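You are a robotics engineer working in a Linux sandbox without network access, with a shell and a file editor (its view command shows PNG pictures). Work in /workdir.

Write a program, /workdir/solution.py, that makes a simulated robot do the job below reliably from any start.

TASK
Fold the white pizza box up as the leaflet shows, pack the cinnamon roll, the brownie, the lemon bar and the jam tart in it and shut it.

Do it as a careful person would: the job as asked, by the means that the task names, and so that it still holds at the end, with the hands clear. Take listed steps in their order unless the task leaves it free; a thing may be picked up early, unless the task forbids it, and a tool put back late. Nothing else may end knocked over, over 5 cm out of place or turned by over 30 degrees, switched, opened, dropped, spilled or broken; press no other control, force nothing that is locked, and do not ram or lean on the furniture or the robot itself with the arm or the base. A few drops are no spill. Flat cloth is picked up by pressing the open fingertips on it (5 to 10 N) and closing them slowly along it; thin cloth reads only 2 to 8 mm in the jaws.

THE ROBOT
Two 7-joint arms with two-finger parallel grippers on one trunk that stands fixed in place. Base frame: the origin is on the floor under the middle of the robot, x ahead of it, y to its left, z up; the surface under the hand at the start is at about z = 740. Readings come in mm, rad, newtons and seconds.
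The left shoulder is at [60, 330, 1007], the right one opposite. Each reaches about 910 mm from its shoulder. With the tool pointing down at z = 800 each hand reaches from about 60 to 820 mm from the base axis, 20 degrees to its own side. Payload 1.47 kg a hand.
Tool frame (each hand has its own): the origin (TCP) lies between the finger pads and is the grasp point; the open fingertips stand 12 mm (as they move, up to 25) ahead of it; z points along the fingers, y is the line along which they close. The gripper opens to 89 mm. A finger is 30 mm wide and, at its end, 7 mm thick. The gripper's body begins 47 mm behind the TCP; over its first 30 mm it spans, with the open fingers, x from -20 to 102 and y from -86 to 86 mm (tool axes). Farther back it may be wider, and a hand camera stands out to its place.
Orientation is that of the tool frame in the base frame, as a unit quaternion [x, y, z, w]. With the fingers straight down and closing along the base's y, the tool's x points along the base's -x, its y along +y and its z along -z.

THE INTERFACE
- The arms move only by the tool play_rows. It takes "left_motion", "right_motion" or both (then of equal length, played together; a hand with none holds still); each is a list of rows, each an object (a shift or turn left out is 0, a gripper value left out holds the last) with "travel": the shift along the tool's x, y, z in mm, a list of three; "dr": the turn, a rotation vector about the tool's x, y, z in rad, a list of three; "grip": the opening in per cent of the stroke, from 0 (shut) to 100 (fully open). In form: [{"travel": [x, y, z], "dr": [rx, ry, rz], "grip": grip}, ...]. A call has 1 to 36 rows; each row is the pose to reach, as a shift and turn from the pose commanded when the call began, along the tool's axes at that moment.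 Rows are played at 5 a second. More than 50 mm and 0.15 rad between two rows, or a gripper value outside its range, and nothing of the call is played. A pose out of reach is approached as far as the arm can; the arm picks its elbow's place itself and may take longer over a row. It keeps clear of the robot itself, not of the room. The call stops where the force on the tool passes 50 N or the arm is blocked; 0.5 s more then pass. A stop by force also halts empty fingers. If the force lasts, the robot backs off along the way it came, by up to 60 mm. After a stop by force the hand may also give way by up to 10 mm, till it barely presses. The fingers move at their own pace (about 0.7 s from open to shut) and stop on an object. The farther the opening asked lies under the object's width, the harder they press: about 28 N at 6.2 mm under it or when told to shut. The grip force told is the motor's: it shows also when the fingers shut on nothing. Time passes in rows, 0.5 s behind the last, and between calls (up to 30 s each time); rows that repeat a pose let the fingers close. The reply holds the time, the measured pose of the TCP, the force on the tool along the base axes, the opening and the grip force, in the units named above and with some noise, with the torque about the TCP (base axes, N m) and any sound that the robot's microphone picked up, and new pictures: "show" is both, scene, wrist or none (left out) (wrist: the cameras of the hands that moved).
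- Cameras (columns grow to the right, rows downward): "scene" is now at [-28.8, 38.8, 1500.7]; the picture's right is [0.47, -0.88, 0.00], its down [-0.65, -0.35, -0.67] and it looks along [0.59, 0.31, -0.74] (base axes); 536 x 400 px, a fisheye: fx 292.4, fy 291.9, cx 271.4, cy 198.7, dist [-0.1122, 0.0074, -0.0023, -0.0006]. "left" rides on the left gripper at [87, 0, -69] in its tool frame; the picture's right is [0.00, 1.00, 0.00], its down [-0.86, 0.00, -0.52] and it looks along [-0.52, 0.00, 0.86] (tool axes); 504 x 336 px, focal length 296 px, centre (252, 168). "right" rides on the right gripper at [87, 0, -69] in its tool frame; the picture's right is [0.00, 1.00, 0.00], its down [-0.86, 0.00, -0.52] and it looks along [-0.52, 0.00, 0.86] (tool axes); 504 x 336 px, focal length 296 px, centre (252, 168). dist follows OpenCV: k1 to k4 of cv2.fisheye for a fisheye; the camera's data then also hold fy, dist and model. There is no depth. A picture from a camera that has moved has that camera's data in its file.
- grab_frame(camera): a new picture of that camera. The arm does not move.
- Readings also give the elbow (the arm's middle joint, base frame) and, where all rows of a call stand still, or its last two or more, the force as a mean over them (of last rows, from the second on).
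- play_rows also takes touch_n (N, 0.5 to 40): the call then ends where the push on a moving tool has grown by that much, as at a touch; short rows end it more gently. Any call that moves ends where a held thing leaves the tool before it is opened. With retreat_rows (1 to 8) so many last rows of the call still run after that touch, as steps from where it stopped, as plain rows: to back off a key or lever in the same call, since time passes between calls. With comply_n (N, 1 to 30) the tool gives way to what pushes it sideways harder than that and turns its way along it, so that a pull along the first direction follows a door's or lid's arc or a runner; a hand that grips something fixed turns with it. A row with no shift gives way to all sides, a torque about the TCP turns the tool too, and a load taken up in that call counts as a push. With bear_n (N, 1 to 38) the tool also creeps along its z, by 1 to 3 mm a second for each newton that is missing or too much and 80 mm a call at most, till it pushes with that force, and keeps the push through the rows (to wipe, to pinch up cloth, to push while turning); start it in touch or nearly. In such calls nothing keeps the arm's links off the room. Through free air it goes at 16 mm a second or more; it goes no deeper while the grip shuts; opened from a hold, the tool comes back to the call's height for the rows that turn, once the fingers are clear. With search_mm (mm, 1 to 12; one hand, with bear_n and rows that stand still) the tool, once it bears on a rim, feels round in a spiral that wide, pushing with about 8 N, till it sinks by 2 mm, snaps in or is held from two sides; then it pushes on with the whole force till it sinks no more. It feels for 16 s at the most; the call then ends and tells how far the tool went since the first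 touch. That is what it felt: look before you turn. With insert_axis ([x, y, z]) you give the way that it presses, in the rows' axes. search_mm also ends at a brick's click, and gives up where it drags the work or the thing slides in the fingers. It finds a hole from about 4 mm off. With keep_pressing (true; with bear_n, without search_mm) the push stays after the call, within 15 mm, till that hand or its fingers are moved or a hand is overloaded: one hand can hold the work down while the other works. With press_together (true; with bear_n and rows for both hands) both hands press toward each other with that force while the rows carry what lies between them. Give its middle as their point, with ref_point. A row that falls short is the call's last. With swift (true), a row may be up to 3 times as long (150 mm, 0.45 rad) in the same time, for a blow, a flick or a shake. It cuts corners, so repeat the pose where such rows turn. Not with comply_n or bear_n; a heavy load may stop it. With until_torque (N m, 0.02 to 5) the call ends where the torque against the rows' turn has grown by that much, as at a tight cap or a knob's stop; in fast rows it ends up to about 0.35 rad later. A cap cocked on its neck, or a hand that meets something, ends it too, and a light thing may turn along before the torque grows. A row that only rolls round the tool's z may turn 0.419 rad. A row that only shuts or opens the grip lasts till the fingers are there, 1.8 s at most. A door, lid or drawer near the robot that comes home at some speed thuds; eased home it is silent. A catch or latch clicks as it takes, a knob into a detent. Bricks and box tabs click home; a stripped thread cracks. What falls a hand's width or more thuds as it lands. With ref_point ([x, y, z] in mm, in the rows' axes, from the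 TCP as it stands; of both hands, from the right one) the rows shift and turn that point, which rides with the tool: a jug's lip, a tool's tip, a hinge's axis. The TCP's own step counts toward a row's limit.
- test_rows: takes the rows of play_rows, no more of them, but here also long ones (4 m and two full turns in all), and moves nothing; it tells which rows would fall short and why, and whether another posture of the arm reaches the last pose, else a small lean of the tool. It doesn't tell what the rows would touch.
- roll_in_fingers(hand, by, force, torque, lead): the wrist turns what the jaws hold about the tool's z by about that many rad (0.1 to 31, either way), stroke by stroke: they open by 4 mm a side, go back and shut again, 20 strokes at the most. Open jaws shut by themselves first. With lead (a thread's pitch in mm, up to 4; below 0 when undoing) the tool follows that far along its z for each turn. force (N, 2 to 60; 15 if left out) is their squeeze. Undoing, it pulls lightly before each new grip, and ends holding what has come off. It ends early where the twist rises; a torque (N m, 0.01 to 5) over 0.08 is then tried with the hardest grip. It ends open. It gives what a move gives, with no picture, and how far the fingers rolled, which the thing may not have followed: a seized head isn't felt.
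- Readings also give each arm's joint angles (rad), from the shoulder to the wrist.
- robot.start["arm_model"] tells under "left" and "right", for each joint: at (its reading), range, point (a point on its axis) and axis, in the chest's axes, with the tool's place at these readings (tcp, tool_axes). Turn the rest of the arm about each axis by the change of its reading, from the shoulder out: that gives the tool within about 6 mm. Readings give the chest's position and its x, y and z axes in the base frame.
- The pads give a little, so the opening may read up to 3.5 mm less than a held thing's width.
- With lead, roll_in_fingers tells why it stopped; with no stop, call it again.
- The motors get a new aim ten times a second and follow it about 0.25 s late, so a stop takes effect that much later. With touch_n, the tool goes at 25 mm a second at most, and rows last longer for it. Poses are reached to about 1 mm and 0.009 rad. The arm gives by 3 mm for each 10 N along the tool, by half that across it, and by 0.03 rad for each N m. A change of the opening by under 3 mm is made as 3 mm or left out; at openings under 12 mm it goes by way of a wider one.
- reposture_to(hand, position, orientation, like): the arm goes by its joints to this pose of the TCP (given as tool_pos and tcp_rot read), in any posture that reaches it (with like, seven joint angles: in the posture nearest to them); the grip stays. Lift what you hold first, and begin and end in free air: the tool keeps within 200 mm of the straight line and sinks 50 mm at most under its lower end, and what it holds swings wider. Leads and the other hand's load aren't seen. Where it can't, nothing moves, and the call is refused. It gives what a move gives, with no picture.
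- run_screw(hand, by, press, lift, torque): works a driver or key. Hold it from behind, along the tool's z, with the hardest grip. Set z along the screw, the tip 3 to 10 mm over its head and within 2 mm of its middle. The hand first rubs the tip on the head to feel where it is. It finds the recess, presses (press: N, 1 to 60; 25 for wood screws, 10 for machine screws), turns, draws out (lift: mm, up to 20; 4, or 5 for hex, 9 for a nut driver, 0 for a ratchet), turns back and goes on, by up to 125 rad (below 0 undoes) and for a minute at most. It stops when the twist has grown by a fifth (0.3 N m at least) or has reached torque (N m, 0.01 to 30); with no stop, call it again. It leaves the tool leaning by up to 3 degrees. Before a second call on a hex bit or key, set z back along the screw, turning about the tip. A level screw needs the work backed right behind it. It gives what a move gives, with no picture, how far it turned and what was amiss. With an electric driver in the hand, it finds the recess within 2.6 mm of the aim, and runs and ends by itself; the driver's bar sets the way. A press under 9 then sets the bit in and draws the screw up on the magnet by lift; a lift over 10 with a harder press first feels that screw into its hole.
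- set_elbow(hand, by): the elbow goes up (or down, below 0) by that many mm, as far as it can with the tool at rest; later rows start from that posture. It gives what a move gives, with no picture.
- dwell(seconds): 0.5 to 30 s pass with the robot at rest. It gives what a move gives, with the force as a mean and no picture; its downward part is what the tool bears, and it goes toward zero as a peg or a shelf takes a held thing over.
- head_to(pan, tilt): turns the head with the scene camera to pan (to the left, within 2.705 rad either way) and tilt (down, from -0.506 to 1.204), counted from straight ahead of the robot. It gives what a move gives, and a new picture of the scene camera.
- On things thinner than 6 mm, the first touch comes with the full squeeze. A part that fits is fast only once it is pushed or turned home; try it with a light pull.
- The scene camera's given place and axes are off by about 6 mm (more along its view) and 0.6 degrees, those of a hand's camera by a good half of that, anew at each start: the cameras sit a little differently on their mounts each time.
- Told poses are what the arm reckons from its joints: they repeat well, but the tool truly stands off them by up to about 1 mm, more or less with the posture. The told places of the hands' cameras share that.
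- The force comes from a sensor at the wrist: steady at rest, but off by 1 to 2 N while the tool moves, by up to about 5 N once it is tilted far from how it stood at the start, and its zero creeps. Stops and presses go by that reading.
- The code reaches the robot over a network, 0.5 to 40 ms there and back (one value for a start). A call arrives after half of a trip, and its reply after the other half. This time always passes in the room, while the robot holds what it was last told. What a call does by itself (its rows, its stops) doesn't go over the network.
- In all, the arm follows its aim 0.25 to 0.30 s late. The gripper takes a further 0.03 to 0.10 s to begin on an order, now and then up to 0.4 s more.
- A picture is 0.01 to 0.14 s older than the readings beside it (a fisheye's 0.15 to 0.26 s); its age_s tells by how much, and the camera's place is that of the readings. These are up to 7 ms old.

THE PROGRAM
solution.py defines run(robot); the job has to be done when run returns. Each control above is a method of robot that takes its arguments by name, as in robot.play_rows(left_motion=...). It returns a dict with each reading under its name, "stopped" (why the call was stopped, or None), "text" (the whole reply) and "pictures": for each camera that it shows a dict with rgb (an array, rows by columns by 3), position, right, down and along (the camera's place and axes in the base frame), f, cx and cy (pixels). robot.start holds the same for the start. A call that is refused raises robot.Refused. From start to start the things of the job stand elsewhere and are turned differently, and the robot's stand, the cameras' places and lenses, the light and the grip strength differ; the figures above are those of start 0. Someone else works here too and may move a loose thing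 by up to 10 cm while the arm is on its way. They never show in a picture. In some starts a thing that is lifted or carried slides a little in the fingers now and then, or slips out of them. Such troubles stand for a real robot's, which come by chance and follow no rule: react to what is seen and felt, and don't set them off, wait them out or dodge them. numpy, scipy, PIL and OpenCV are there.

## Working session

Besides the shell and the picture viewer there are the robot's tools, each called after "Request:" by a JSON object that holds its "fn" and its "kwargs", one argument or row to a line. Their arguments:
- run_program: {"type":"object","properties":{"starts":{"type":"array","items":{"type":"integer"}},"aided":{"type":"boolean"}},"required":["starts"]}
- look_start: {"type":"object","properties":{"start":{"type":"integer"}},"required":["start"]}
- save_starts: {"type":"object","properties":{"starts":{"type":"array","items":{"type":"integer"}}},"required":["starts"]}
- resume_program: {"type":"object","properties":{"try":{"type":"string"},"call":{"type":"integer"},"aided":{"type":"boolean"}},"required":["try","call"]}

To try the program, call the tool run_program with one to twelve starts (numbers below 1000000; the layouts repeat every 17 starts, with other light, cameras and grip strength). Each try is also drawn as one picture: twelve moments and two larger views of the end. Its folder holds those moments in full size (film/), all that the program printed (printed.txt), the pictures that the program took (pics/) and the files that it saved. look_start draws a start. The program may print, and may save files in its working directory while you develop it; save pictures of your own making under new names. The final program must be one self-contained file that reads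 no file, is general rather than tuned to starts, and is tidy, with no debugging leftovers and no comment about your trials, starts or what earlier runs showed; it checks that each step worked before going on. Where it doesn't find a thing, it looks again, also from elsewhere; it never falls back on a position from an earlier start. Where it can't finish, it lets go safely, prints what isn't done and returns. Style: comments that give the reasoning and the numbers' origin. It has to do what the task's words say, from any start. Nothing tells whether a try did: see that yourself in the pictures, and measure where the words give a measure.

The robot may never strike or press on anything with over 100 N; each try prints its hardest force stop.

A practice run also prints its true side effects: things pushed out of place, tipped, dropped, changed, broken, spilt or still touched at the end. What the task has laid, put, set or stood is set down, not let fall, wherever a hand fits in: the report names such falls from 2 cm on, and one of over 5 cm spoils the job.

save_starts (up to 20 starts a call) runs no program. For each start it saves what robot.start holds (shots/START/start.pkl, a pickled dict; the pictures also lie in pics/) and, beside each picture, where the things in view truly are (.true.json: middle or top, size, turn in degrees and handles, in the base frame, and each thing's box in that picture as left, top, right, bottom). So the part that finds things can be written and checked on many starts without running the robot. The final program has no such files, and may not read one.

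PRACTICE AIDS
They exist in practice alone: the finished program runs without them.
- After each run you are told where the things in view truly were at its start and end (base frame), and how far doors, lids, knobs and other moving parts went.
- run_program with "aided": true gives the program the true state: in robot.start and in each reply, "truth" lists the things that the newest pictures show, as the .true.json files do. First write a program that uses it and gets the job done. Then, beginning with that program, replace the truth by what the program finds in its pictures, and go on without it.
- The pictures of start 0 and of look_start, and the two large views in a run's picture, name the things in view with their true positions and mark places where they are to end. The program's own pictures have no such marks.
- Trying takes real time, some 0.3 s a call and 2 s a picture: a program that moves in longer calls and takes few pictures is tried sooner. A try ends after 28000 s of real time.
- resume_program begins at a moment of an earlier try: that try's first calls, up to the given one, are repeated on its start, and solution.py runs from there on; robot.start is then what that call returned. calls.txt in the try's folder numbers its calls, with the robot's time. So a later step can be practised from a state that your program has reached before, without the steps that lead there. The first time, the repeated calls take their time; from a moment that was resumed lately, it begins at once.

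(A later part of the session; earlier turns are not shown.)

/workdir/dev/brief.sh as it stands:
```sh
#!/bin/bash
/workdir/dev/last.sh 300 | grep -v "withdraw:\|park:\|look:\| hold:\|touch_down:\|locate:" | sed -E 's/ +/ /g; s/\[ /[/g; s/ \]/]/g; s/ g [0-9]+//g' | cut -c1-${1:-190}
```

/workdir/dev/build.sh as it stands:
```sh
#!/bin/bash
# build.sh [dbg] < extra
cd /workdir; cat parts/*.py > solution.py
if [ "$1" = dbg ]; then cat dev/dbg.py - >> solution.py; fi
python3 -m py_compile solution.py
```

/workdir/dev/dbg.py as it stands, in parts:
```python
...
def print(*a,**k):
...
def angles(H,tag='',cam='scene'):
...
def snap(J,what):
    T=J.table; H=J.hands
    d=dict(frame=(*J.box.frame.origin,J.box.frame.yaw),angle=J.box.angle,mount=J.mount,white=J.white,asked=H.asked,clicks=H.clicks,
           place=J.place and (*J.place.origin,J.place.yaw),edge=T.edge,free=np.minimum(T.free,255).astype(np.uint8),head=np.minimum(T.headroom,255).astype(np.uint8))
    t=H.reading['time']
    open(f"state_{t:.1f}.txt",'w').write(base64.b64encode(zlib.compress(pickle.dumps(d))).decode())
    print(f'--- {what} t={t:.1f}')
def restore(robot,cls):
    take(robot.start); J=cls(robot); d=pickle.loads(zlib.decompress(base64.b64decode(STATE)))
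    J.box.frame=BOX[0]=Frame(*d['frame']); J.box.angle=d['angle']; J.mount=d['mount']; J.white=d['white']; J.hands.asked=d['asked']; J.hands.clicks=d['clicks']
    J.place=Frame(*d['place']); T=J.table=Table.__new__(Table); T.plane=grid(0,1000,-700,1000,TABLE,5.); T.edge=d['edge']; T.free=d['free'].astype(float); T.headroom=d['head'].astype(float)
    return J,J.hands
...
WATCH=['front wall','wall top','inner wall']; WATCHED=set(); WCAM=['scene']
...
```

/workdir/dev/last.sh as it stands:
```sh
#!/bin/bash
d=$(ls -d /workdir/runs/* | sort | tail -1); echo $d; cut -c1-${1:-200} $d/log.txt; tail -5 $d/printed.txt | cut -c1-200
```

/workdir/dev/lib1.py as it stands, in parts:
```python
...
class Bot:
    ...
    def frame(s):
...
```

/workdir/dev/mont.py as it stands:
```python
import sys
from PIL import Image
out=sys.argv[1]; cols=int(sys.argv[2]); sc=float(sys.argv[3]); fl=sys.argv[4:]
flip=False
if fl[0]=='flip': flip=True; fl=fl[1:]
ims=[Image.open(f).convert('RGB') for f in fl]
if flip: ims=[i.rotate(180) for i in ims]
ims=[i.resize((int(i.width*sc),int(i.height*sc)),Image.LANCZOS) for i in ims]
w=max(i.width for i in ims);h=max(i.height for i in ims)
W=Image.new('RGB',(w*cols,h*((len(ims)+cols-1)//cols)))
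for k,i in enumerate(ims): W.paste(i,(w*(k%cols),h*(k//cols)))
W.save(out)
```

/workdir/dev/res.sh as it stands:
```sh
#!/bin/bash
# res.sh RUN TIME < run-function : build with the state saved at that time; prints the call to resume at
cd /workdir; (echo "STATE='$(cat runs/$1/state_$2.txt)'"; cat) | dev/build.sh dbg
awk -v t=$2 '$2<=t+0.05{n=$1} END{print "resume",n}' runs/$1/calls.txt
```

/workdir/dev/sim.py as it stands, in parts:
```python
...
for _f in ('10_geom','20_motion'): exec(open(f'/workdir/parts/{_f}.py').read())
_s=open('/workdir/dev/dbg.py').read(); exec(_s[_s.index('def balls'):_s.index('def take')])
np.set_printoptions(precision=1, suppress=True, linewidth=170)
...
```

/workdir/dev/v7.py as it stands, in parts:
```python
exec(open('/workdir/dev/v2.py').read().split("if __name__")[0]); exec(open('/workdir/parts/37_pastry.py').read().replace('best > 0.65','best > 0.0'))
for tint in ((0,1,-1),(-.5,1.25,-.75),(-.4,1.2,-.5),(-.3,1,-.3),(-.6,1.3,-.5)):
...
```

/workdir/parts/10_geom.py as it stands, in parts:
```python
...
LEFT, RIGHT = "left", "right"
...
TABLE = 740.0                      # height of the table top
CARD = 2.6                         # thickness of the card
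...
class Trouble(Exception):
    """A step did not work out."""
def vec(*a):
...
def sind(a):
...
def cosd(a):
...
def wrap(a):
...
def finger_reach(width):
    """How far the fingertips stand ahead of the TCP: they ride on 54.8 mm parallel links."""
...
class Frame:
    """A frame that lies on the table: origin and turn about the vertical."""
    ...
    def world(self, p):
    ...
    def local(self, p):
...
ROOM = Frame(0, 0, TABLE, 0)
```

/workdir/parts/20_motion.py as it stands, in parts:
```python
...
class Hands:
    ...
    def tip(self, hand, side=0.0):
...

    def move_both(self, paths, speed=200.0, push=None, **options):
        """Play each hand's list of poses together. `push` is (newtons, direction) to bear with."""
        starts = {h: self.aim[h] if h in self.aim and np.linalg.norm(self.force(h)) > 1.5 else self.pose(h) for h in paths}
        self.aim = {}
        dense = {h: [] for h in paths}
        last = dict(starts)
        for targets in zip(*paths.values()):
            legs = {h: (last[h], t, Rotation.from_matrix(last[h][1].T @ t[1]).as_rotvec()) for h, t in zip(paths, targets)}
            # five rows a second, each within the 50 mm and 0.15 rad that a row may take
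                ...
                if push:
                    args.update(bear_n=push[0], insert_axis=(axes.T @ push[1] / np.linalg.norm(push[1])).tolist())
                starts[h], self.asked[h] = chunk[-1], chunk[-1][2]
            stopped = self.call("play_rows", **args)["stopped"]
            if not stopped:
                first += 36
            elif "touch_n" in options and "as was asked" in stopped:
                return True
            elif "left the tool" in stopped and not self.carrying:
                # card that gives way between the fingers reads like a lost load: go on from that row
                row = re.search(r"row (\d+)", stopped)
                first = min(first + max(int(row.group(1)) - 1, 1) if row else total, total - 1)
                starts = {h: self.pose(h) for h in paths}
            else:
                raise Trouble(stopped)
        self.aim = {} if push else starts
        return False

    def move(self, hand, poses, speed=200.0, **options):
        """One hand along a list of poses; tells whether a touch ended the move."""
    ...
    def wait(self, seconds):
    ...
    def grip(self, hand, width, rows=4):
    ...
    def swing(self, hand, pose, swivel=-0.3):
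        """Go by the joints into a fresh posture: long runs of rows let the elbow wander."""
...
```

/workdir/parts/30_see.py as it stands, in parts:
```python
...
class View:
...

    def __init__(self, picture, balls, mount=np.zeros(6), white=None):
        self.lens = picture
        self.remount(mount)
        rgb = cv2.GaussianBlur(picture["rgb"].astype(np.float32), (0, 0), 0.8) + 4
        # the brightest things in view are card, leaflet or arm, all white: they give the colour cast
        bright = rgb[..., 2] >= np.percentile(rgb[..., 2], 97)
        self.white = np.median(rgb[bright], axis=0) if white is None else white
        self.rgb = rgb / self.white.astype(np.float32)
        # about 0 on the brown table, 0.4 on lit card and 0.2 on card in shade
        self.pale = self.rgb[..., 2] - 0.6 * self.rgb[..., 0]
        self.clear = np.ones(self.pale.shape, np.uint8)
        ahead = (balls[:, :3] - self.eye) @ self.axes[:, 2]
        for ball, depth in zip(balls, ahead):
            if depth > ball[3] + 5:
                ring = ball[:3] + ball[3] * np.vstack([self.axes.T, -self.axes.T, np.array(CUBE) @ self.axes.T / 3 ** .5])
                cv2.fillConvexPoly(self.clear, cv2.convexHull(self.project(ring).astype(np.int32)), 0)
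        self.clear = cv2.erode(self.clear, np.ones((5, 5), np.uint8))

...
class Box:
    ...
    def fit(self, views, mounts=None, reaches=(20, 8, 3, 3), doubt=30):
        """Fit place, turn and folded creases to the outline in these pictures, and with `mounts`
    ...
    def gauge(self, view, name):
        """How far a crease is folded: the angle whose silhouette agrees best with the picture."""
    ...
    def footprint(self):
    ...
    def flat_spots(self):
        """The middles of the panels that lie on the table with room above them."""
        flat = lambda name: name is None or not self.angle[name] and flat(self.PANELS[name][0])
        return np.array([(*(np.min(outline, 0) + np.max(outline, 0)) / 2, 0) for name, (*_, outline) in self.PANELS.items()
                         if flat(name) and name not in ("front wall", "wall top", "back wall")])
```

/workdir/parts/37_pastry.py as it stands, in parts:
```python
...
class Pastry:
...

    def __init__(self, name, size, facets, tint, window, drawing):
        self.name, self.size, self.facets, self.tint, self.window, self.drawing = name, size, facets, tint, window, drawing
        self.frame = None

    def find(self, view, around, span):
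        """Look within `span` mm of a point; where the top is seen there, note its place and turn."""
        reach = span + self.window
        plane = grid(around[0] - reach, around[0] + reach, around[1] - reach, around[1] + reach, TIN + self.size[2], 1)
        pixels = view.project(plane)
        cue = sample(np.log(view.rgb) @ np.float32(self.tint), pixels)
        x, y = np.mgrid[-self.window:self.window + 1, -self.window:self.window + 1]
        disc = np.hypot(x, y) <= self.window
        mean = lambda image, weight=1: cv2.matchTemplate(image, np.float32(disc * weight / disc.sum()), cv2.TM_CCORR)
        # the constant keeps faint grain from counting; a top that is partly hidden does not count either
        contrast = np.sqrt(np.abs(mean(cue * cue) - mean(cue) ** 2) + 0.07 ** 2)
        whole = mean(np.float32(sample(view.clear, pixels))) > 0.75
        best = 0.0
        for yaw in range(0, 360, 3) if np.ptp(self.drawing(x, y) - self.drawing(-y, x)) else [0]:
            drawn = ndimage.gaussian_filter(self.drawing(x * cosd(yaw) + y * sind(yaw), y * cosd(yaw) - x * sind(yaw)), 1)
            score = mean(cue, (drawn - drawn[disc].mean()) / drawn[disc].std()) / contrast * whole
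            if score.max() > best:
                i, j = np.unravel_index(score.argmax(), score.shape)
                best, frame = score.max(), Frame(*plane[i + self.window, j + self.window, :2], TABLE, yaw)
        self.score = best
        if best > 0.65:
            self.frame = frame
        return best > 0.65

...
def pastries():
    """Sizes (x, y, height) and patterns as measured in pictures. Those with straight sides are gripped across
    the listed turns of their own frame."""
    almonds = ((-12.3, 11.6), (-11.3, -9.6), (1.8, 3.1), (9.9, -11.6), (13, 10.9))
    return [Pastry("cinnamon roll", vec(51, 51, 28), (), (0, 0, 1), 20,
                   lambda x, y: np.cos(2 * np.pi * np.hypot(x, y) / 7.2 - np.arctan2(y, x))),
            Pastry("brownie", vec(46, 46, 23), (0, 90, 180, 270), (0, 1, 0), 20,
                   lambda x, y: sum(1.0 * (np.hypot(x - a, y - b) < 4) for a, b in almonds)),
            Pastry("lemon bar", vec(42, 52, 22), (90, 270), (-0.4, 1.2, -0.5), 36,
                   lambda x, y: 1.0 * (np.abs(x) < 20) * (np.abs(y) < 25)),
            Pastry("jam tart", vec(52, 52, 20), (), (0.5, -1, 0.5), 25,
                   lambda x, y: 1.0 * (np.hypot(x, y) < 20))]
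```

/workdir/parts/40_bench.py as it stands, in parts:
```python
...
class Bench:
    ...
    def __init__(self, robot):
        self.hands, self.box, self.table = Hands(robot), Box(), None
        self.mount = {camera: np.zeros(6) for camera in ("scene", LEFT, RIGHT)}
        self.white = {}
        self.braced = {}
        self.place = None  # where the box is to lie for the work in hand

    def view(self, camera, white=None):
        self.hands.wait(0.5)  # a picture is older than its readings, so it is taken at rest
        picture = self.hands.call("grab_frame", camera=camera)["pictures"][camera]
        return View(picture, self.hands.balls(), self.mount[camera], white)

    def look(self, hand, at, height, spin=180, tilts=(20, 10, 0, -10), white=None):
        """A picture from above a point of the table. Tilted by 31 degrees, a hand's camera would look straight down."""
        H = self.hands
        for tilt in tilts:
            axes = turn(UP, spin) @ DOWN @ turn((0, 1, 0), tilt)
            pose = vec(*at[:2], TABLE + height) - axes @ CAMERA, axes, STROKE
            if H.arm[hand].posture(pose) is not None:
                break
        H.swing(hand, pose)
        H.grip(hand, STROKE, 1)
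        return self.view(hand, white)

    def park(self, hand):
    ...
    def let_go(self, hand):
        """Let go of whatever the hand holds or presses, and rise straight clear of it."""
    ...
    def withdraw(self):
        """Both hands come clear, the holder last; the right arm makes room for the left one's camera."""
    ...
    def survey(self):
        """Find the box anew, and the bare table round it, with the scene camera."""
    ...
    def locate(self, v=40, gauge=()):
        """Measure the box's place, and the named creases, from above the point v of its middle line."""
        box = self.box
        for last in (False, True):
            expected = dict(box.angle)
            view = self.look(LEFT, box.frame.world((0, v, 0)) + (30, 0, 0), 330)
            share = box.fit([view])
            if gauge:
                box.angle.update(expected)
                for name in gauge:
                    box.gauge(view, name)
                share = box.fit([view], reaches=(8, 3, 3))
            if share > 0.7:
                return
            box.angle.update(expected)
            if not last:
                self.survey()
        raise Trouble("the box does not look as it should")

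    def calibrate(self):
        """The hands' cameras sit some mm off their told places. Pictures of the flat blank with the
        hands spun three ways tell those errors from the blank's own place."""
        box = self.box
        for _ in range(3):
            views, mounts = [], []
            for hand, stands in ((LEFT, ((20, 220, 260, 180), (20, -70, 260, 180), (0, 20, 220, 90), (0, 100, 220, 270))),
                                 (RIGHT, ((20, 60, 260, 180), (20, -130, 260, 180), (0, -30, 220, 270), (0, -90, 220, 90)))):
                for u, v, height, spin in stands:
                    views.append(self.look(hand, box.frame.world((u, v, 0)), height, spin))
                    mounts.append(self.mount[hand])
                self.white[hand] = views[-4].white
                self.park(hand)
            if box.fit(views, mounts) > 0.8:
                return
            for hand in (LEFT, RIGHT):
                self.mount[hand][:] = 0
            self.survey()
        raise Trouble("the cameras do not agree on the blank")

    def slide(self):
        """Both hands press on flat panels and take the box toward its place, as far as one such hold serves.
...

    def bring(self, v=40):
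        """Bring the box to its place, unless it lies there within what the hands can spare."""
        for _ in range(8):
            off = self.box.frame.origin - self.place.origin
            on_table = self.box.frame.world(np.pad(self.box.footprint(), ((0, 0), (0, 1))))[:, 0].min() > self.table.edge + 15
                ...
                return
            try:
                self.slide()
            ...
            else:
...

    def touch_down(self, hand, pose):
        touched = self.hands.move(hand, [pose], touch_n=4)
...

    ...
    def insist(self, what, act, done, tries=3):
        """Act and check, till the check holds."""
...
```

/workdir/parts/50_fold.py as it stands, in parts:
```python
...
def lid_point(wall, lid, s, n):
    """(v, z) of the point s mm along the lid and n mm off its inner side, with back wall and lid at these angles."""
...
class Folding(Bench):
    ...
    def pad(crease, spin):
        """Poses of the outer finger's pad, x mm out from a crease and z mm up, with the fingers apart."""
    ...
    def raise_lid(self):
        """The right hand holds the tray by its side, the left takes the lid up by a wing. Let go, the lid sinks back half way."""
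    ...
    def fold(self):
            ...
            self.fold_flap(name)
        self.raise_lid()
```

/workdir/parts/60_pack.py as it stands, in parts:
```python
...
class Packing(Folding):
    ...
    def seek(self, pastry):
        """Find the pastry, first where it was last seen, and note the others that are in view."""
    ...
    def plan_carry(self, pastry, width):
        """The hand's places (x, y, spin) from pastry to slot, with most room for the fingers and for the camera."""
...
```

View /workdir/runs/055_start7/film.png

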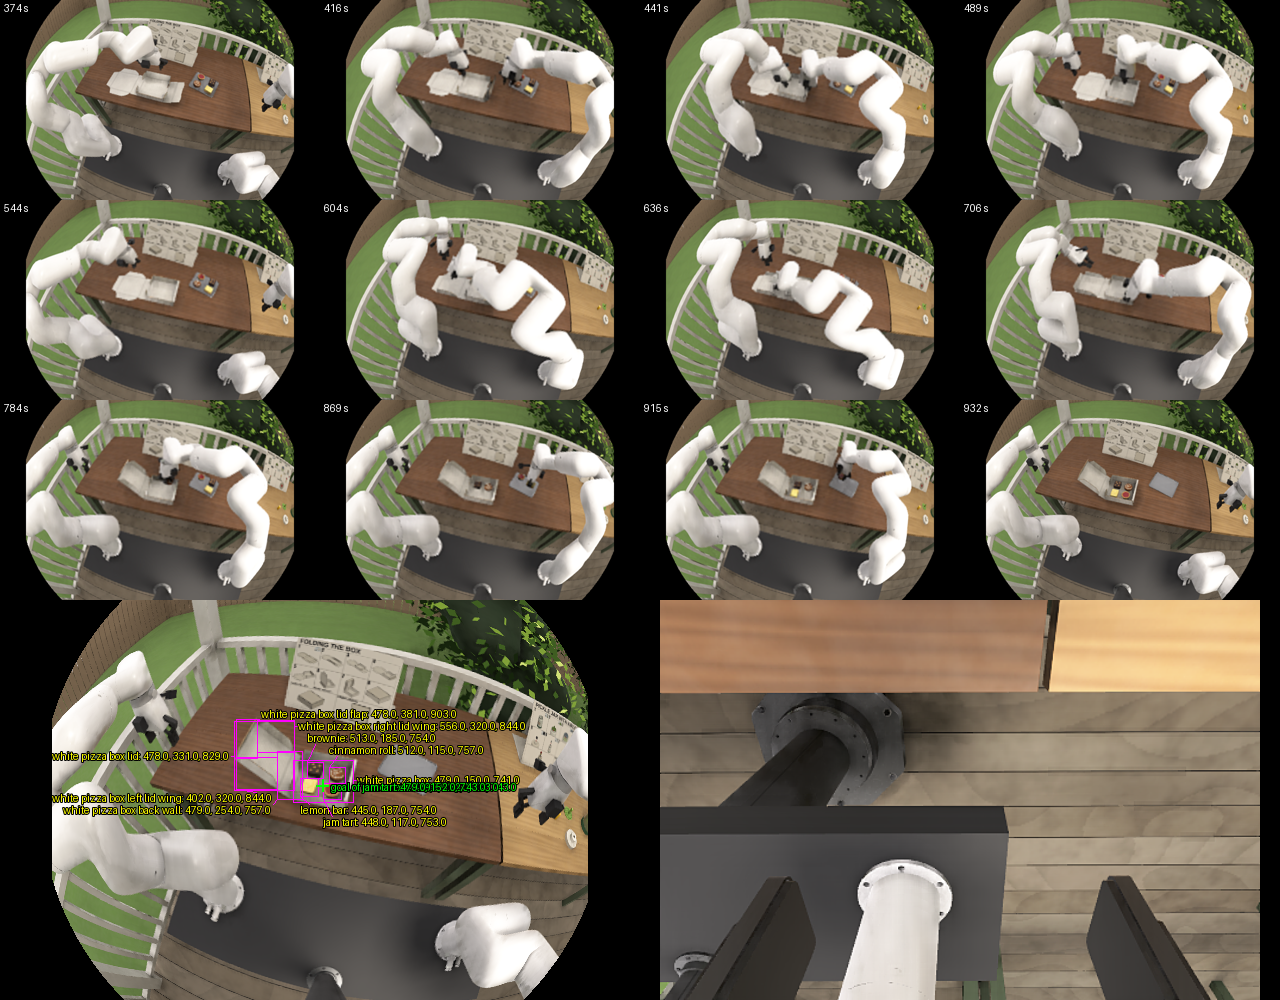

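```bash
cd /workdir && python3 - <<'EOF'
import re
def sub(p,a,b,n=1):
    s=open(p).read(); assert a in s,(p,a); open(p,'w').write(s.replace(a,b) if n==0 else s.replace(a,b,n))
# pastry: softness, lenient check
p='parts/37_pastry.py'
sub(p,"""    def __init__(self, name, size, facets, tint, window, drawing):
        self.name, self.size, self.facets, self.tint, self.window, self.drawing = name, size, facets, tint, window, drawing
        self.frame = None

    def find(self, view, around, span):""","""    def __init__(self, name, size, give, facets, tint, window, drawing):
        self.name, self.size, self.give, self.facets = name, size, give, facets
        self.tint, self.window, self.drawing = tint, window, drawing
        self.frame = None

    def find(self, view, around, span, least=0.65):""")
sub(p,"""        if best > 0.65:
            self.frame = frame
        return best > 0.65""","""        if best > least:
            self.frame = frame
        return best > least""")
sub(p,'''    """Sizes (x, y, height) and patterns as measured in pictures. Those with straight sides are gripped across
    the listed turns of their own frame."""''','''    """Sizes (x, y, height) and patterns as measured in pictures, the mm that each gives under 2.5 N,
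    and for those with straight sides the hand's spins, from their own turn, that grip them."""''')
sub(p,'vec(51, 51, 28), ()','vec(51, 51, 28), 6, ()')
sub(p,'vec(46, 46, 23), (0','vec(46, 46, 23), 5, (0')
sub(p,'vec(42, 52, 22), (90','vec(42, 52, 22), 1.8, (90')
sub(p,'vec(52, 52, 20), ()','vec(52, 52, 20), 6, ()')
# no stored white any more
p='parts/30_see.py'
sub(p,"mount=np.zeros(6), white=None):","mount=np.zeros(6)):")
sub(p,"""        self.white = np.median(rgb[bright], axis=0) if white is None else white
        self.rgb = rgb / self.white.astype(np.float32)
""","""        self.rgb = rgb / np.median(rgb[bright], axis=0)
""")
sub(p,'''        """The middles of the panels that lie on the table with room above them."""
        flat = lambda name: name is None or not self.angle[name] and flat(self.PANELS[name][0])
        return np.array([(*(np.min(outline, 0) + np.max(outline, 0)) / 2, 0) for name, (*_, outline) in self.PANELS.items()
                         if flat(name) and name not in ("front wall", "wall top", "back wall")])''',
'''        """The middles of the panels that lie on the table with room above them, and the floor's front half."""
        flat = lambda name: name is None or not self.angle[name] and flat(self.PANELS[name][0])
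        return np.array([(*(np.min(outline, 0) + np.max(outline, 0)) / 2, 0) for name, (*_, outline) in self.PANELS.items()
                         if flat(name) and name not in ("front wall", "wall top", "back wall")] + [(-25, -42, 0)])''')
p='parts/40_bench.py'
sub(p,"        self.white = {}\n","")
sub(p,"def view(self, camera, white=None):","def view(self, camera):")
sub(p,"self.mount[camera], white)","self.mount[camera])")
sub(p,", tilts=(20, 10, 0, -10), white=None):",", tilts=(20, 10, 0, -10)):")
sub(p,"return self.view(hand, white)","return self.view(hand)")
sub(p,"                self.white[hand] = views[-4].white\n","")
sub(p,"view = self.look(LEFT, box.frame.world((0, v, 0)) + (30, 0, 0), 330)","view = self.look(LEFT, box.frame.world((0, v, 0)) + (30, 0, 0), 360 if box.angle[\"back wall\"] else 330)")
s=open(p).read()
a=s.index("    def bring(self"); b=s.index("    def touch_down")
s=s[:a]+'''    def lies_right(self, shift, degrees):
        """Whether the box lies this near to its place, and all on the table."""
        box = self.box
        front = box.frame.world(np.pad(box.footprint(), ((0, 0), (0, 1))))[:, 0].min()
        return (np.abs(box.frame.origin - self.place.origin).max() < shift and abs(wrap(box.frame.yaw)) < degrees
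                and front > self.table.edge + 8)

    def bring(self):
        """Bring the box to its place, unless it lies there within what the hands can spare."""
        if self.lies_right(22, 8):
            return
        for count in range(8):
            try:
                self.slide()
            except Trouble as trouble:
                print("Sliding the box:", trouble)
            self.withdraw()
            if self.mount[LEFT].any():
                self.locate()
            else:
                self.survey()
            if self.lies_right(min(10 + 3 * count, 22), min(4 + count, 8)):
                return
        raise Trouble("the box does not slide to its place")

'''+s[b:]
open(p,'w').write(s)
p='parts/20_motion.py'
sub(p,'''    def move_both(self''','''    def squeeze(self, hand):
        return self.reading[hand + "_finger_force"]

    def move_both(self''')
sub(p,'''elif "left the tool" in stopped and not self.carrying:
                # card that gives way''','''elif "left the tool" in stopped and not (self.carrying and self.squeeze(RIGHT) < 1.2):
                # card or cake that gives way''')
sub('dev/dbg.py',"white=J.white,","past={p.name:p.frame and (*p.frame.origin,p.frame.yaw) for p in getattr(J,'pastries',[])},")
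sub('dev/dbg.py',"J.white=d['white']; ","")
EOF
cat >> parts/60_pack.py <<'EOF'

    def grip_softly(self, pastry):
        """Under 1.5 N a pastry stays behind, and from 7 N it keeps a dent. The fingers take no small
        steps, so they open again before each tighter try."""
        H = self.hands
        place, axes, wide = H.pose(RIGHT)
        pose = lambda width: (place + axes[:, 2] * (finger_reach(wide) - finger_reach(width)), axes, width)
        for step in range(3, 8):
            width = pastry.size[0] - pastry.give * step / 3
            H.move(RIGHT, [pose(width)] * 5)
            if H.squeeze(RIGHT) > 2:
                return width
            H.move(RIGHT, [pose(pastry.size[0] + 4)] * 2)
        raise Trouble("the fingers find nothing between them")

    def carry(self, pastry):
        H = self.hands
        at = lambda place, z, width: ROOM.pose((*place[:2], z), place[2], width)
        self.seek(pastry)
        wide = pastry.size[0] + 10
        way = self.plan_carry(pastry, wide)
        H.swing(RIGHT, at(way[0], 130, wide))
        H.move(RIGHT, [at(way[0], 110, wide), at(way[0], 50, wide)])
        # a last look, since it may have been moved meanwhile
        if not pastry.find(self.view(RIGHT), way[0], 14, 0.5) or np.linalg.norm(pastry.frame.origin[:2] - way[0, :2]) > 7:
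            raise Trouble("it is no longer where it was")
        if H.move(RIGHT, [at(way[0], self.LOW, wide)], 20, touch_n=3):
            raise Trouble("a finger comes down on something")
        width = self.grip_softly(pastry)
        H.carrying = True
        # if something is in the way at its slot, it goes back to where it was
        for route in (way, way[::-1]):
            H.move(RIGHT, [at(route[0], self.HIGH, width)], 80)
            H.move(RIGHT, [at(place, self.HIGH, width) for place in route[1:]], 150)
            if H.squeeze(RIGHT) < 1.2:
                raise Trouble("it has slipped out of the fingers")
            H.move(RIGHT, [at(route[-1], self.LOW - 2, width)], 20, touch_n=3)
            height = H.tip(RIGHT)[2] - TABLE
            if height < self.LOW + 14:  # by that much it may have slid down in the fingers
                break
        H.carrying = False
        H.move(RIGHT, [at(route[-1], height, pastry.size[0] + 5)] * 4)

    def in_tray(self):
        """The pastries that are seen at their slots."""
        box = self.box
        view = self.look(RIGHT, box.frame.world((0, 10, 0)), 300)
        if box.fit([view]) < 0.7:
            self.park(RIGHT)
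            self.locate()
            self.park(LEFT)
            view = self.look(RIGHT, box.frame.world((0, 10, 0)), 300)
        return [p for p in self.pastries if p.find(view, box.frame.origin, 70)
                and np.abs(box.frame.local(p.frame.origin)[:2] - self.SLOTS[p.name][:2]).max() < 9]

    def pack(self):
        self.park(LEFT)
        tries, packed = dict.fromkeys(self.pastries, 5), []
        while len(packed) < len(self.pastries):
            missing = [p for p in self.pastries if p not in packed]
            pastry = next((p for p in missing if tries[p]), None)
            if pastry is None:
                raise Trouble("still outside the box: " + ", ".join(p.name for p in missing))
            tries[pastry] -= 1
            try:
                self.carry(pastry)
                packed.append(pastry)
            except Trouble as trouble:
                print("Packing the %s: %s" % (pastry.name, trouble))
            self.hands.carrying = False
            self.let_go(RIGHT)
            packed = [p for p in self.in_tray() if p in packed]
        self.park(RIGHT)
EOF
cat > parts/70_shut.py <<'EOF'


# ---------------------------------------------------------------- shutting

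class Job(Packing):

    def swing_lid_over(self):
        """The left hand's shut fingers push the lid up from behind and over; the right hand keeps the tray from sliding."""
        H, box = self.hands, self.box
        behind = lambda v, z, lean: box.frame.pose((0, v, z), 180, 0, (0, lean), 6)
        blade = lambda wall, lid, lean, s: behind(*lid_point(wall, lid, s, -CARD / 2), lean)
        stop = lambda v, z, lean: box.frame.pose((0, v, z), 180, 0, (0, lean))
        for hand, pose in ((LEFT, behind(340, 260, 30)), (RIGHT, stop(-130, 130, -25))):
            H.swing(hand, pose)
            H.grip(hand, 0, 4)
        H.move(RIGHT, [stop(-130, 70, -25), stop(-105, 42, -40), stop(-93, 38, -40)], 120)
        start = min(28, box.angle["back wall"] - 10)
        H.move(LEFT, [behind(335, 200, 35), blade(start, 0, 50, 205), blade(start + 2, 0, 50, 145)])
        H.move(LEFT, [blade(42, 8, 50, 142), blade(52, 14, 50, 130), blade(57, 18, 52, 100)], 80)
        # sliding down toward the lid's crease, the finger stands the back wall up before that crease gives
        H.move(LEFT, [blade(62, 14, 55, 66), blade(75, 14, 50, 58), blade(90, 18, 42, 50), blade(92, 30, 32, 46),
                      blade(92, 42, 25, 44)], 30)
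        H.move(LEFT, [blade(90, 55, 22, 52), blade(90, 66, 20, 68)], 20)

    def tuck_flap(self):
        """The left hand spreads over lid and back wall and lowers the lid, while the right one steers the flap in."""
        H, box = self.hands, self.box
        finger_on_lid = lambda v, z, lean, width: box.frame.pose((0, v, z), 180, width, (0, lean), width / 2)

        def span(ajar):
            # one fingertip on the lid, the other behind the back wall at a height of 36 mm
            v, z = lid_point(90, 90 - ajar, 78, -CARD / 2)
            return finger_on_lid(v, z, np.degrees(np.arctan2(z - 36, 88.2 - v)), np.hypot(z - 36, 88.2 - v))

        def flap(ajar, angle, deeper):
            # the finger's back on the flap, 24 mm from its crease
            v, z = lid_point(90, 90 - ajar, 163.7, 0)
            slope = angle - ajar
            point = (0, v - 24 * cosd(slope) - CARD / 2 * sind(slope) + deeper, z - 24 * sind(slope) + CARD / 2 * cosd(slope))
            return box.frame.pose(point, 180, 0, (0, -25), -6)

        front = lambda v, z, lean=-20: box.frame.pose((0, v, z), 180, 0, (0, lean))
        spot = lid_point(90, 66, 70, -CARD / 2)
        H.move(LEFT, [finger_on_lid(*spot, 19, width) for width in (0, 40, 86)], 40)
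        H.move(LEFT, [finger_on_lid(*spot, 32, 86), span(24)], 30)
        H.move(RIGHT, [front(-125, 60, -35), flap(24, 70, -22)], 80)
        H.move(RIGHT, [flap(24, 70, 0), flap(24, 85, 4), flap(24, 100, 5), flap(23, 114, 5)], 20)
        H.move_both({RIGHT: [flap(17, 112, 5)], LEFT: [span(17)]}, 20)
        H.move_both({RIGHT: [flap(11, 108, 5)], LEFT: [span(11)]}, 20)
        H.move_both({RIGHT: [flap(11, 108, -20)], LEFT: [span(9)]}, 20)
        H.move(RIGHT, [front(-95, 100), front(-62, 100)], 60)
        H.move_both({RIGHT: [front(-62, 50)], LEFT: [span(3)]}, 25)
        H.wait(8)
        H.move(RIGHT, [H.pose(RIGHT, box.frame.axes @ (0, -20, 80))], 40)
        H.move(LEFT, [H.pose(LEFT, box.frame.axes @ shift) for shift in ((0, 8, 6), (0, 30, 100))], 40)
EOF
dev/res.sh 055_start7 932.2 <<'EOF'
def run(robot):
    J,H=restore(robot,Job); box=J.box
    WATCH[:]=['back wall','lid','lid flap','left lid wing','right lid wing']; WATCHED.update(['swing_lid_over','tuck_flap'])
    J.swing_lid_over(); J.tuck_flap(); J.withdraw(); angles(H,'shut')
    box.angle.update({'back wall':90,'lid':90,'flap':90}); snap(J,'shut')
    J.look(LEFT,box.frame.world((30,0,0)),300)
    for u,v,h in ((-140,0,200),(-200,0,200)): J.look(LEFT,box.frame.world((u,v,0)),h,0,(0,)); angles(H,'obl','left')
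    H.wait(25); angles(H,'later')
EOF
```

```text
resume 550
```

Request:
{"fn": "resume_program", "kwargs": {
  "try": "runs/055_start7",
  "call": 550,
  "aided": true
}}

```text
start 7: the program ran to its end; ended at 1030 s after 60 calls; force stops 0; side effects: none; picture: runs/056_start7/film.png
truly, at the start (base frame, mm): white pizza box middle [512.0, 219.0, 741.0], turned 51.0 degrees; cinnamon roll middle [588.0, -63.0, 758.0], turned -18.0 degrees; white pizza box inside top [511.0, 220.0, 743.0], turned 51.0 degrees; brownie middle [630.0, -167.0, 755.0], turned -13.0 degrees; lemon bar middle [562.0, -145.0, 755.0], turned -22.0 degrees; jam tart middle [657.0, -85.0, 754.0], turned -18.0 degrees; white pizza box back wall middle [426.0, 288.0, 741.0], turned to -0.0 degrees (shut 90.0, open 0.0); white pizza box left back ear middle [361.0, 205.0, 741.0], turned to 0.0 degrees (shut 90.0, open 0.0); white pizza box left side middle [447.0, 137.0, 741.0], turned to 0.0 degrees (shut 90.0, open 0.0); white pizza box right back ear middle [492.0, 369.0, 741.0], turned to 0.0 degrees (shut 90.0, open 0.0); white pizza box right side middle [578.0, 301.0, 741.0], turned to -0.0 degrees (shut 90.0, open 0.0); white pizza box lid middle [344.0, 353.0, 741.0], turned to -0.0 degrees (shut 90.0, open 0.0); baking tin middle [609.0, -115.0, 744.0], turned -18.0 degrees; white pizza box left lid wing middle [282.0, 281.0, 741.0], turned to 0.0 degrees (shut 90.0, open 0.0); white pizza box right lid wing middle [401.0, 429.0, 741.0], turned to 0.0 degrees (shut 90.0, open 0.0); white pizza box front wall middle [599.0, 150.0, 741.0], turned to -0.0 degrees (shut 90.0, open 0.0)
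truly, at the end (base frame, mm): white pizza box middle [478.0, 148.0, 741.0], turned 0.0 degrees; white pizza box left lid wing middle [401.0, 152.0, 769.0], turned to 92.2 degrees (shut 90.0, open 0.0); white pizza box left side middle [396.0, 148.0, 765.0], turned to 90.0 degrees (shut 90.0, open 0.0); white pizza box lid middle [478.0, 155.0, 788.0], turned to 93.2 degrees (shut 90.0, open 0.0); white pizza box wall top middle [478.0, 65.0, 789.0], turned to 83.1 degrees (shut 90.0, open 0.0); white pizza box lid flap middle [478.0, 73.0, 768.0], turned to 86.5 degrees (shut 90.0, open 0.0); white pizza box inner wall middle [478.0, 69.0, 766.0], turned to 95.9 degrees (shut 90.0, open 0.0); white pizza box back wall middle [477.0, 236.0, 765.0], turned to 87.4 degrees (shut 90.0, open 0.0); white pizza box front wall middle [478.0, 61.0, 765.0], turned to 89.4 degrees (shut 90.0, open 0.0); white pizza box right side middle [559.0, 149.0, 765.0], turned to 89.2 degrees (shut 90.0, open 0.0); baking tin middle [609.0, -115.0, 744.0], turned -18.0 degrees
truly, parts that move: white pizza box back wall turns from 90 (shut) to 0 (open) degrees: -0 at the start, -0 to 90.5 on the way, 87.4 at the end; white pizza box left back ear turns from 90 (shut) to 0 (open) degrees: 0 at the start, 0 to 90 on the way, 89.4 at the end; white pizza box left side turns from 90 (shut) to 0 (open) degrees: 0 at the start, 0 to 90 on the way, 90 at the end; white pizza box right back ear turns from 90 (shut) to 0 (open) degrees: 0 at the start, 0 to 90.1 on the way, 89.6 at the end; white pizza box right side turns from 90 (shut) to 0 (open) degrees: -0 at the start, -0 to 89.2 on the way, 89.2 at the end; white pizza box lid turns from 90 (shut) to 0 (open) degrees: -0 at the start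, -0 to 93.2 on the way, 93.2 at the end; white pizza box left lid wing turns from 90 (shut) to 0 (open) degrees: 0 at the start, 0 to 92.6 on the way, 92.2 at the end; white pizza box right lid wing turns from 90 (shut) to 0 (open) degrees: 0 at the start, 0 to 89.6 on the way, 89.4 at the end
```

```bash
cd /workdir && dev/brief.sh; tail -3 runs/055_start7/calls.txt
```

```text
/workdir/runs/056_start7
 swing_lid_over:1185 t=934 gap 530 | bw=41 l=4 lf=70 llw=93 rlw=90
 swing_lid_over:1186 t=937 gap 530 l [-1 345 257] F[0 -1 -1] w0 | bw=41 l=4 lf=70 llw=93 rlw=90
 swing_lid_over:1185 t=939 gap 377 | l=4 lf=70
 swing_lid_over:1186 t=941 gap 376 r [0 -130 130] F[0 -0 0] w0 | l=4 lf=70
 swing_lid_over:1187 t=943 gap 395 r [-0 -93 38] F[0 -0 0] w0 | lf=70
 swing_lid_over:1189 t=945 gap 335 l [-0 256 92] F[1 -1 -1] w0 | l=4 lf=70 llw=93 rlw=90
 swing_lid_over:1190 t=948 gap 231 l [0 144 131] F[1 -1 -1] w0 | l=6 lf=70 llw=93 rlw=90
 swing_lid_over:1192 t=953 gap 136 l [1 60 79] F[1 1 1] w0 | bw=90 l=41 lf=70 llw=93 rlw=90
 swing_lid_over:1194 t=955 gap 101 l [-0 30 76] F[0 0 0] w0 | bw=90 l=64 lf=70 llw=93 rlw=90
 tuck_flap:1215 t=958 gap 98 l [0 64 64] F[1 -1 0] w86 | bw=90 l=65 lf=70 llw=93 rlw=90
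 tuck_flap:1216 t=959 gap 96 l [0 53 58] F[0 0 -0] w86 | bw=90 l=65 lf=70 llw=93 rlw=90
 tuck_flap:1217 t=961 gap 100 r [1 -109 96] F[0 0 0] w0 | bw=90 l=65 lf=70 llw=93 rlw=90
 tuck_flap:1218 t=964 gap 58 r [-0 -67 86] F[0 -6 1] w0 | bw=85 l=72 llw=92 rlw=90
 tuck_flap:1219 t=966 gap 52 l [1 51 54] F[-0 5 2] w85 r [0 -71 68] F[1 -5 1] w0 | bw=86 l=77 llw=92 rlw=90
 tuck_flap:1220 t=968 gap 44 l [1 49 51] F[-0 4 2] w83 r [-0 -74 52] F[1 -4 0] w0 | bw=86 l=82 llw=92 rlw=89
 tuck_flap:1221 t=970 gap 61 l [1 47 49] F[1 0 2] w83 r [-1 -97 52] F[0 -0 0] w0 | bw=89 l=82 lf=94 llw=92 rlw=89
 tuck_flap:1222 t=972 gap 35 r [1 -62 100] F[0 -0 0] w0 | bw=89 l=83 lf=93 llw=92 rlw=89
 tuck_flap:1223 t=975 gap 12 l [0 48 45] F[1 -1 -1] w82 r [-1 -62 50] F[0 -0 0] w0 | bw=87 l=93 llw=92 rlw=89
 tuck_flap:1224 t=983 gap 12 | bw=87 l=93 llw=92 rlw=89
 tuck_flap:1225 t=986 gap 47 r [-1 -82 130] F[0 -0 0] w0 | bw=87 l=93 llw=92 rlw=89
 tuck_flap:1226 t=990 gap 65 l [0 79 145] F[0 -1 -1] w82 | bw=87 l=93 llw=92 rlw=89
[22 t=992] shut bw=87 fw=89 iw=96 lbe=89 llw=92 ls=90 l=93 rbe=90 rfe=90 rlw=89 rs=89 wt=83 ([478.0, 148.0, 741.0], 0.0, 0)
--- shut t=991.7
[28 t=1002] obl bw=87 fw=89 iw=96 llw=92 ls=90 l=93 lf=86 rlw=89 rs=89 wt=83
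[31 t=1005] obl bw=87 fw=89 iw=96 llw=92 ls=90 l=93 lf=86 rs=89 wt=83 ([478.0, 148.0, 741.0], 0.0, 0)
[32 t=1030] later bw=87 fw=89 iw=96 llw=92 ls=90 l=93 lf=86 rs=89 wt=83 ([478.0, 148.0, 741.0], 0.0, 0)
549 929.6 s grab_frame
550 932.2 s reposture_to
551 932.3 s grab_frame
```

```bash
cd /workdir && python3 dev/mont.py dev/b.png 2 1.3 $(ls runs/056_start7/pics/*_left.png | sed -n '1p;2p;4p')
```

```text
(no output)
```

View /workdir/dev/b.png

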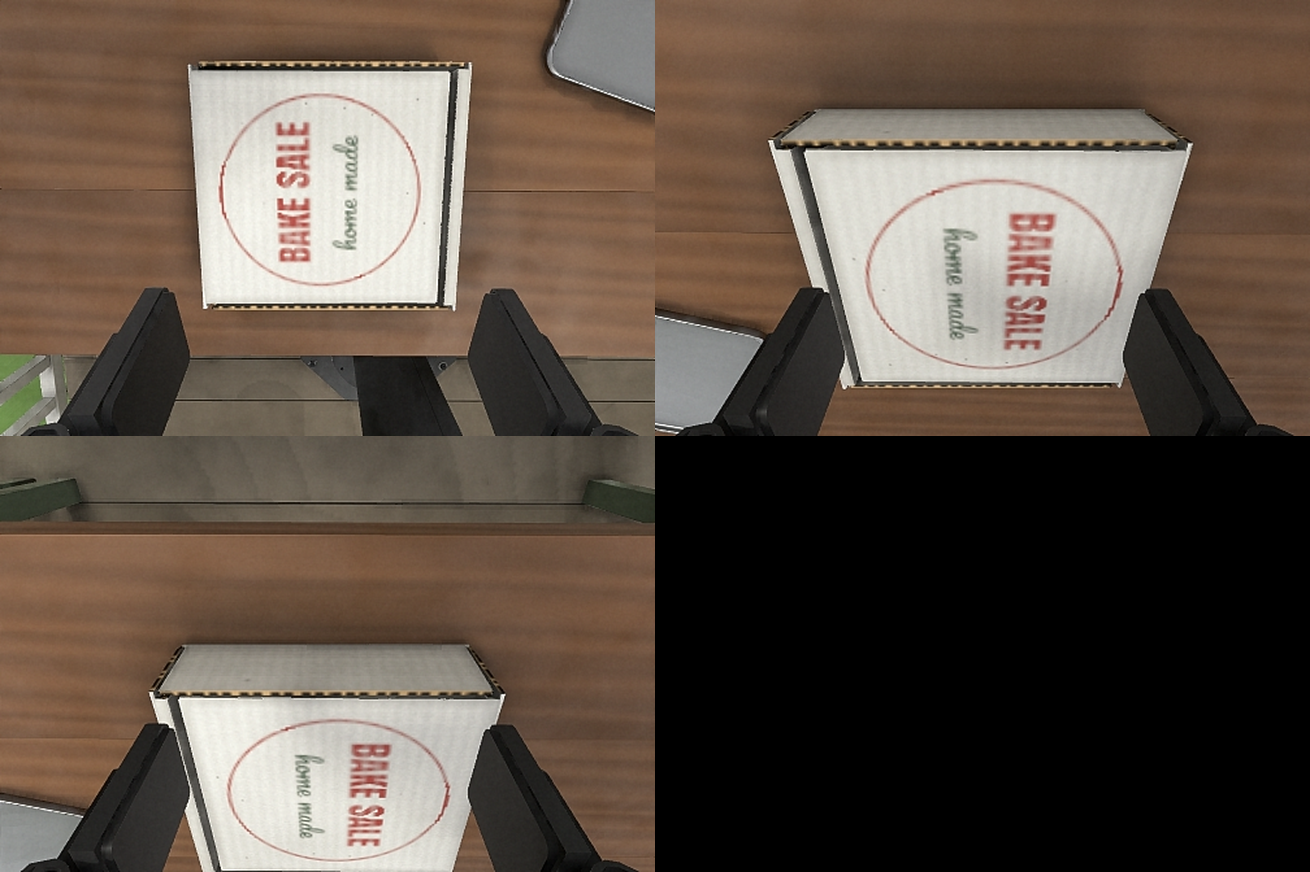

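```bash
cd /workdir && cat >> parts/70_shut.py <<'EOF'

    def shut(self):
        box = self.box

        def act():
            self.swing_lid_over()
            self.tuck_flap()

        def done():
            box.angle.update({"back wall": 88.0, "lid": 92.0, "flap": 88.0})
            above = self.look(LEFT, box.frame.world((30, 30, 0)), 390)
            before = box.frame
            if box.fit([above]) < 0.7:
                # a lid whose flap is not in springs half way back
                box.frame = before
                box.angle.update({"back wall": 55.0, "lid": 40.0, "flap": 70.0})
                self.locate(30, ["back wall", "lid"])
                return False
            # a lid that stands ajar shows only from the side
            box.gauge(self.look(LEFT, box.frame.world((-150, 0, 0)), 240, 0, (-12,)), "lid")
            return box.angle["back wall"] + box.angle["lid"] > 175

        self.insist("Shutting the lid", act, done)
EOF
cat > parts/90_run.py <<'EOF'


def run(robot):
    job = Job(robot)
    steps = [("fold the box", job.fold), ("pack the pastries", job.pack), ("shut the box", job.shut)]
    try:
        while steps:
            steps[0][1]()
            steps.pop(0)
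        print("The box is folded, packed and shut.")
    except Trouble as trouble:
        print("Stopped: %s. Not done: %s." % (trouble, ", ".join(name for name, _ in steps)))
    for hand in (RIGHT, LEFT):
        try:
            job.let_go(hand)
            job.park(hand)
        except Trouble as trouble:
            print("Taking the %s hand away: %s" % (hand, trouble))
EOF
python3 - <<'EOF'
def sub(p,a,b,n=1):
    s=open(p).read(); assert a in s,(p,a); open(p,'w').write(s.replace(a,b,n))
sub('parts/40_bench.py',"if self.lies_right(22, 8):","if self.place is None or self.lies_right(22, 8):")
sub('parts/50_fold.py',"        self.raise_lid()","        self.raise_lid()\n        self.place = None  # from here on no panel lies flat to slide it by")
sub('parts/40_bench.py','360 if box.angle["back wall"] else 330','390 if box.angle["back wall"] else 330')
sub('dev/dbg.py',"J.place=Frame(*d['place']);","J.place=d['place'] and Frame(*d['place']);")
EOF
dev/res.sh 055_start7 932.2 <<'EOF'
def run(robot):
    J,H=restore(robot,Job); box=J.box; J.place=None
    tf=J.tuck_flap; n=[0]
    def bad():
        n[0]+=1
        if n[0]>1: return tf()
        H.wait(3); raise Trouble('test')
    J.tuck_flap=bad
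    g=box.gauge
    def gg(v,name): g(v,name); print('gauge',name,box.angle[name],LASTFIT[0])
    box.gauge=gg
    try: J.shut()
    except Trouble as t: print('TROUBLE',t)
    angles(H,'end')
EOF
```

```text
resume 550
```

Request:
{"fn": "resume_program", "kwargs": {
  "try": "runs/055_start7",
  "call": 550,
  "aided": true
}}

```text
start 7: the program ran to its end; ended at 1043 s after 53 calls; force stops 0; side effects: none; picture: runs/057_start7/film.png
truly, at the start (base frame, mm): white pizza box middle [512.0, 219.0, 741.0], turned 51.0 degrees; cinnamon roll middle [588.0, -63.0, 758.0], turned -18.0 degrees; white pizza box inside top [511.0, 220.0, 743.0], turned 51.0 degrees; brownie middle [630.0, -167.0, 755.0], turned -13.0 degrees; lemon bar middle [562.0, -145.0, 755.0], turned -22.0 degrees; jam tart middle [657.0, -85.0, 754.0], turned -18.0 degrees; white pizza box back wall middle [426.0, 288.0, 741.0], turned to -0.0 degrees (shut 90.0, open 0.0); white pizza box left back ear middle [361.0, 205.0, 741.0], turned to 0.0 degrees (shut 90.0, open 0.0); white pizza box left side middle [447.0, 137.0, 741.0], turned to 0.0 degrees (shut 90.0, open 0.0); white pizza box right back ear middle [492.0, 369.0, 741.0], turned to 0.0 degrees (shut 90.0, open 0.0); white pizza box right side middle [578.0, 301.0, 741.0], turned to -0.0 degrees (shut 90.0, open 0.0); white pizza box lid middle [344.0, 353.0, 741.0], turned to -0.0 degrees (shut 90.0, open 0.0); baking tin middle [609.0, -115.0, 744.0], turned -18.0 degrees; white pizza box left lid wing middle [282.0, 281.0, 741.0], turned to 0.0 degrees (shut 90.0, open 0.0); white pizza box right lid wing middle [401.0, 429.0, 741.0], turned to 0.0 degrees (shut 90.0, open 0.0); white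 pizza box front wall middle [599.0, 150.0, 741.0], turned to -0.0 degrees (shut 90.0, open 0.0)
truly, at the end (base frame, mm): white pizza box lid middle [477.0, 149.0, 788.0], turned to 93.0 degrees (shut 90.0, open 0.0); white pizza box left lid wing middle [401.0, 144.0, 770.0], turned to 92.2 degrees (shut 90.0, open 0.0); white pizza box left side middle [396.0, 140.0, 765.0], turned to 90.0 degrees (shut 90.0, open 0.0); white pizza box wall top middle [479.0, 58.0, 789.0], turned to 83.0 degrees (shut 90.0, open 0.0); white pizza box lid flap middle [479.0, 66.0, 768.0], turned to 86.6 degrees (shut 90.0, open 0.0); white pizza box inner wall middle [479.0, 62.0, 766.0], turned to 96.0 degrees (shut 90.0, open 0.0); white pizza box front wall middle [479.0, 55.0, 765.0], turned to 89.4 degrees (shut 90.0, open 0.0); white pizza box back wall middle [476.0, 229.0, 765.0], turned to 87.3 degrees (shut 90.0, open 0.0); white pizza box right side middle [559.0, 143.0, 765.0], turned to 89.3 degrees (shut 90.0, open 0.0); baking tin middle [609.0, -115.0, 744.0], turned -18.0 degrees
truly, parts that move: white pizza box back wall turns from 90 (shut) to 0 (open) degrees: -0 at the start, -0 to 90.6 on the way, 87.3 at the end; white pizza box left back ear turns from 90 (shut) to 0 (open) degrees: 0 at the start, 0 to 90.1 on the way, 89.4 at the end; white pizza box left side turns from 90 (shut) to 0 (open) degrees: 0 at the start, 0 to 90 on the way, 90 at the end; white pizza box right back ear turns from 90 (shut) to 0 (open) degrees: 0 at the start, 0 to 90.1 on the way, 89.5 at the end; white pizza box right side turns from 90 (shut) to 0 (open) degrees: -0 at the start, -0 to 89.3 on the way, 89.3 at the end; white pizza box lid turns from 90 (shut) to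 0 (open) degrees: -0 at the start, -0 to 93 on the way, 93 at the end; white pizza box left lid wing turns from 90 (shut) to 0 (open) degrees: 0 at the start, 0 to 92.6 on the way, 92.2 at the end; white pizza box right lid wing turns from 90 (shut) to 0 (open) degrees: 0 at the start, 0 to 89.6 on the way, 89.4 at the end
```

```bash
cd /workdir && dev/brief.sh 260
```

```text
/workdir/runs/057_start7
--- Shutting the lid t=932.2
Shutting the lid: test
gauge lid -20.0 [16 t=966] done q=0.73 [476.6 144.5] 1.1 err [-0.6 -0.6] 0.3 fw=88 wt=126/83 iw=82 bw=92/46 l=88/32 f=88/57 ns=93/90 nfe=80 nbe=85/87 nw=92/93 fs=87/89 ffe=81 fbe=84/85 fw=89/90
 !! 35 tuck_flap:1222 stopped in row 7 (left hand): the held thing left the tool; the commanded pose is now the measured one
 35 tuck_flap:1222 t=1010 gap 60 l tip [-0.4 46.5 46.9] F [1.1 0.2 0.6] w 82.7 r tip [-0.1 -94.8 51.9] F [0.2 -0.3 0.] w 0.0 STOP stopped in row 7 (left hand): the held thing left the tool; 
gauge lid 112.0 [45 t=1036] done q=0.85 [478.6 140.5] 1.3 err [1.3 -1.1] 0.3 fw=88 wt=127/83 iw=80/96 bw=84/87 l=96/93 f=88/87 ns=92/90 nfe=80 nbe=85/89 nw=93/92 fs=92 ffe=80 fbe=76/90 fw=89/89
[48 t=1043] end bw=87 fw=89 iw=96 lbe=89 llw=92 ls=90 l=93 lf=87 rlw=89 wt=83 ([477.0, 142.0, 741.0], 1.0, 0)
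```

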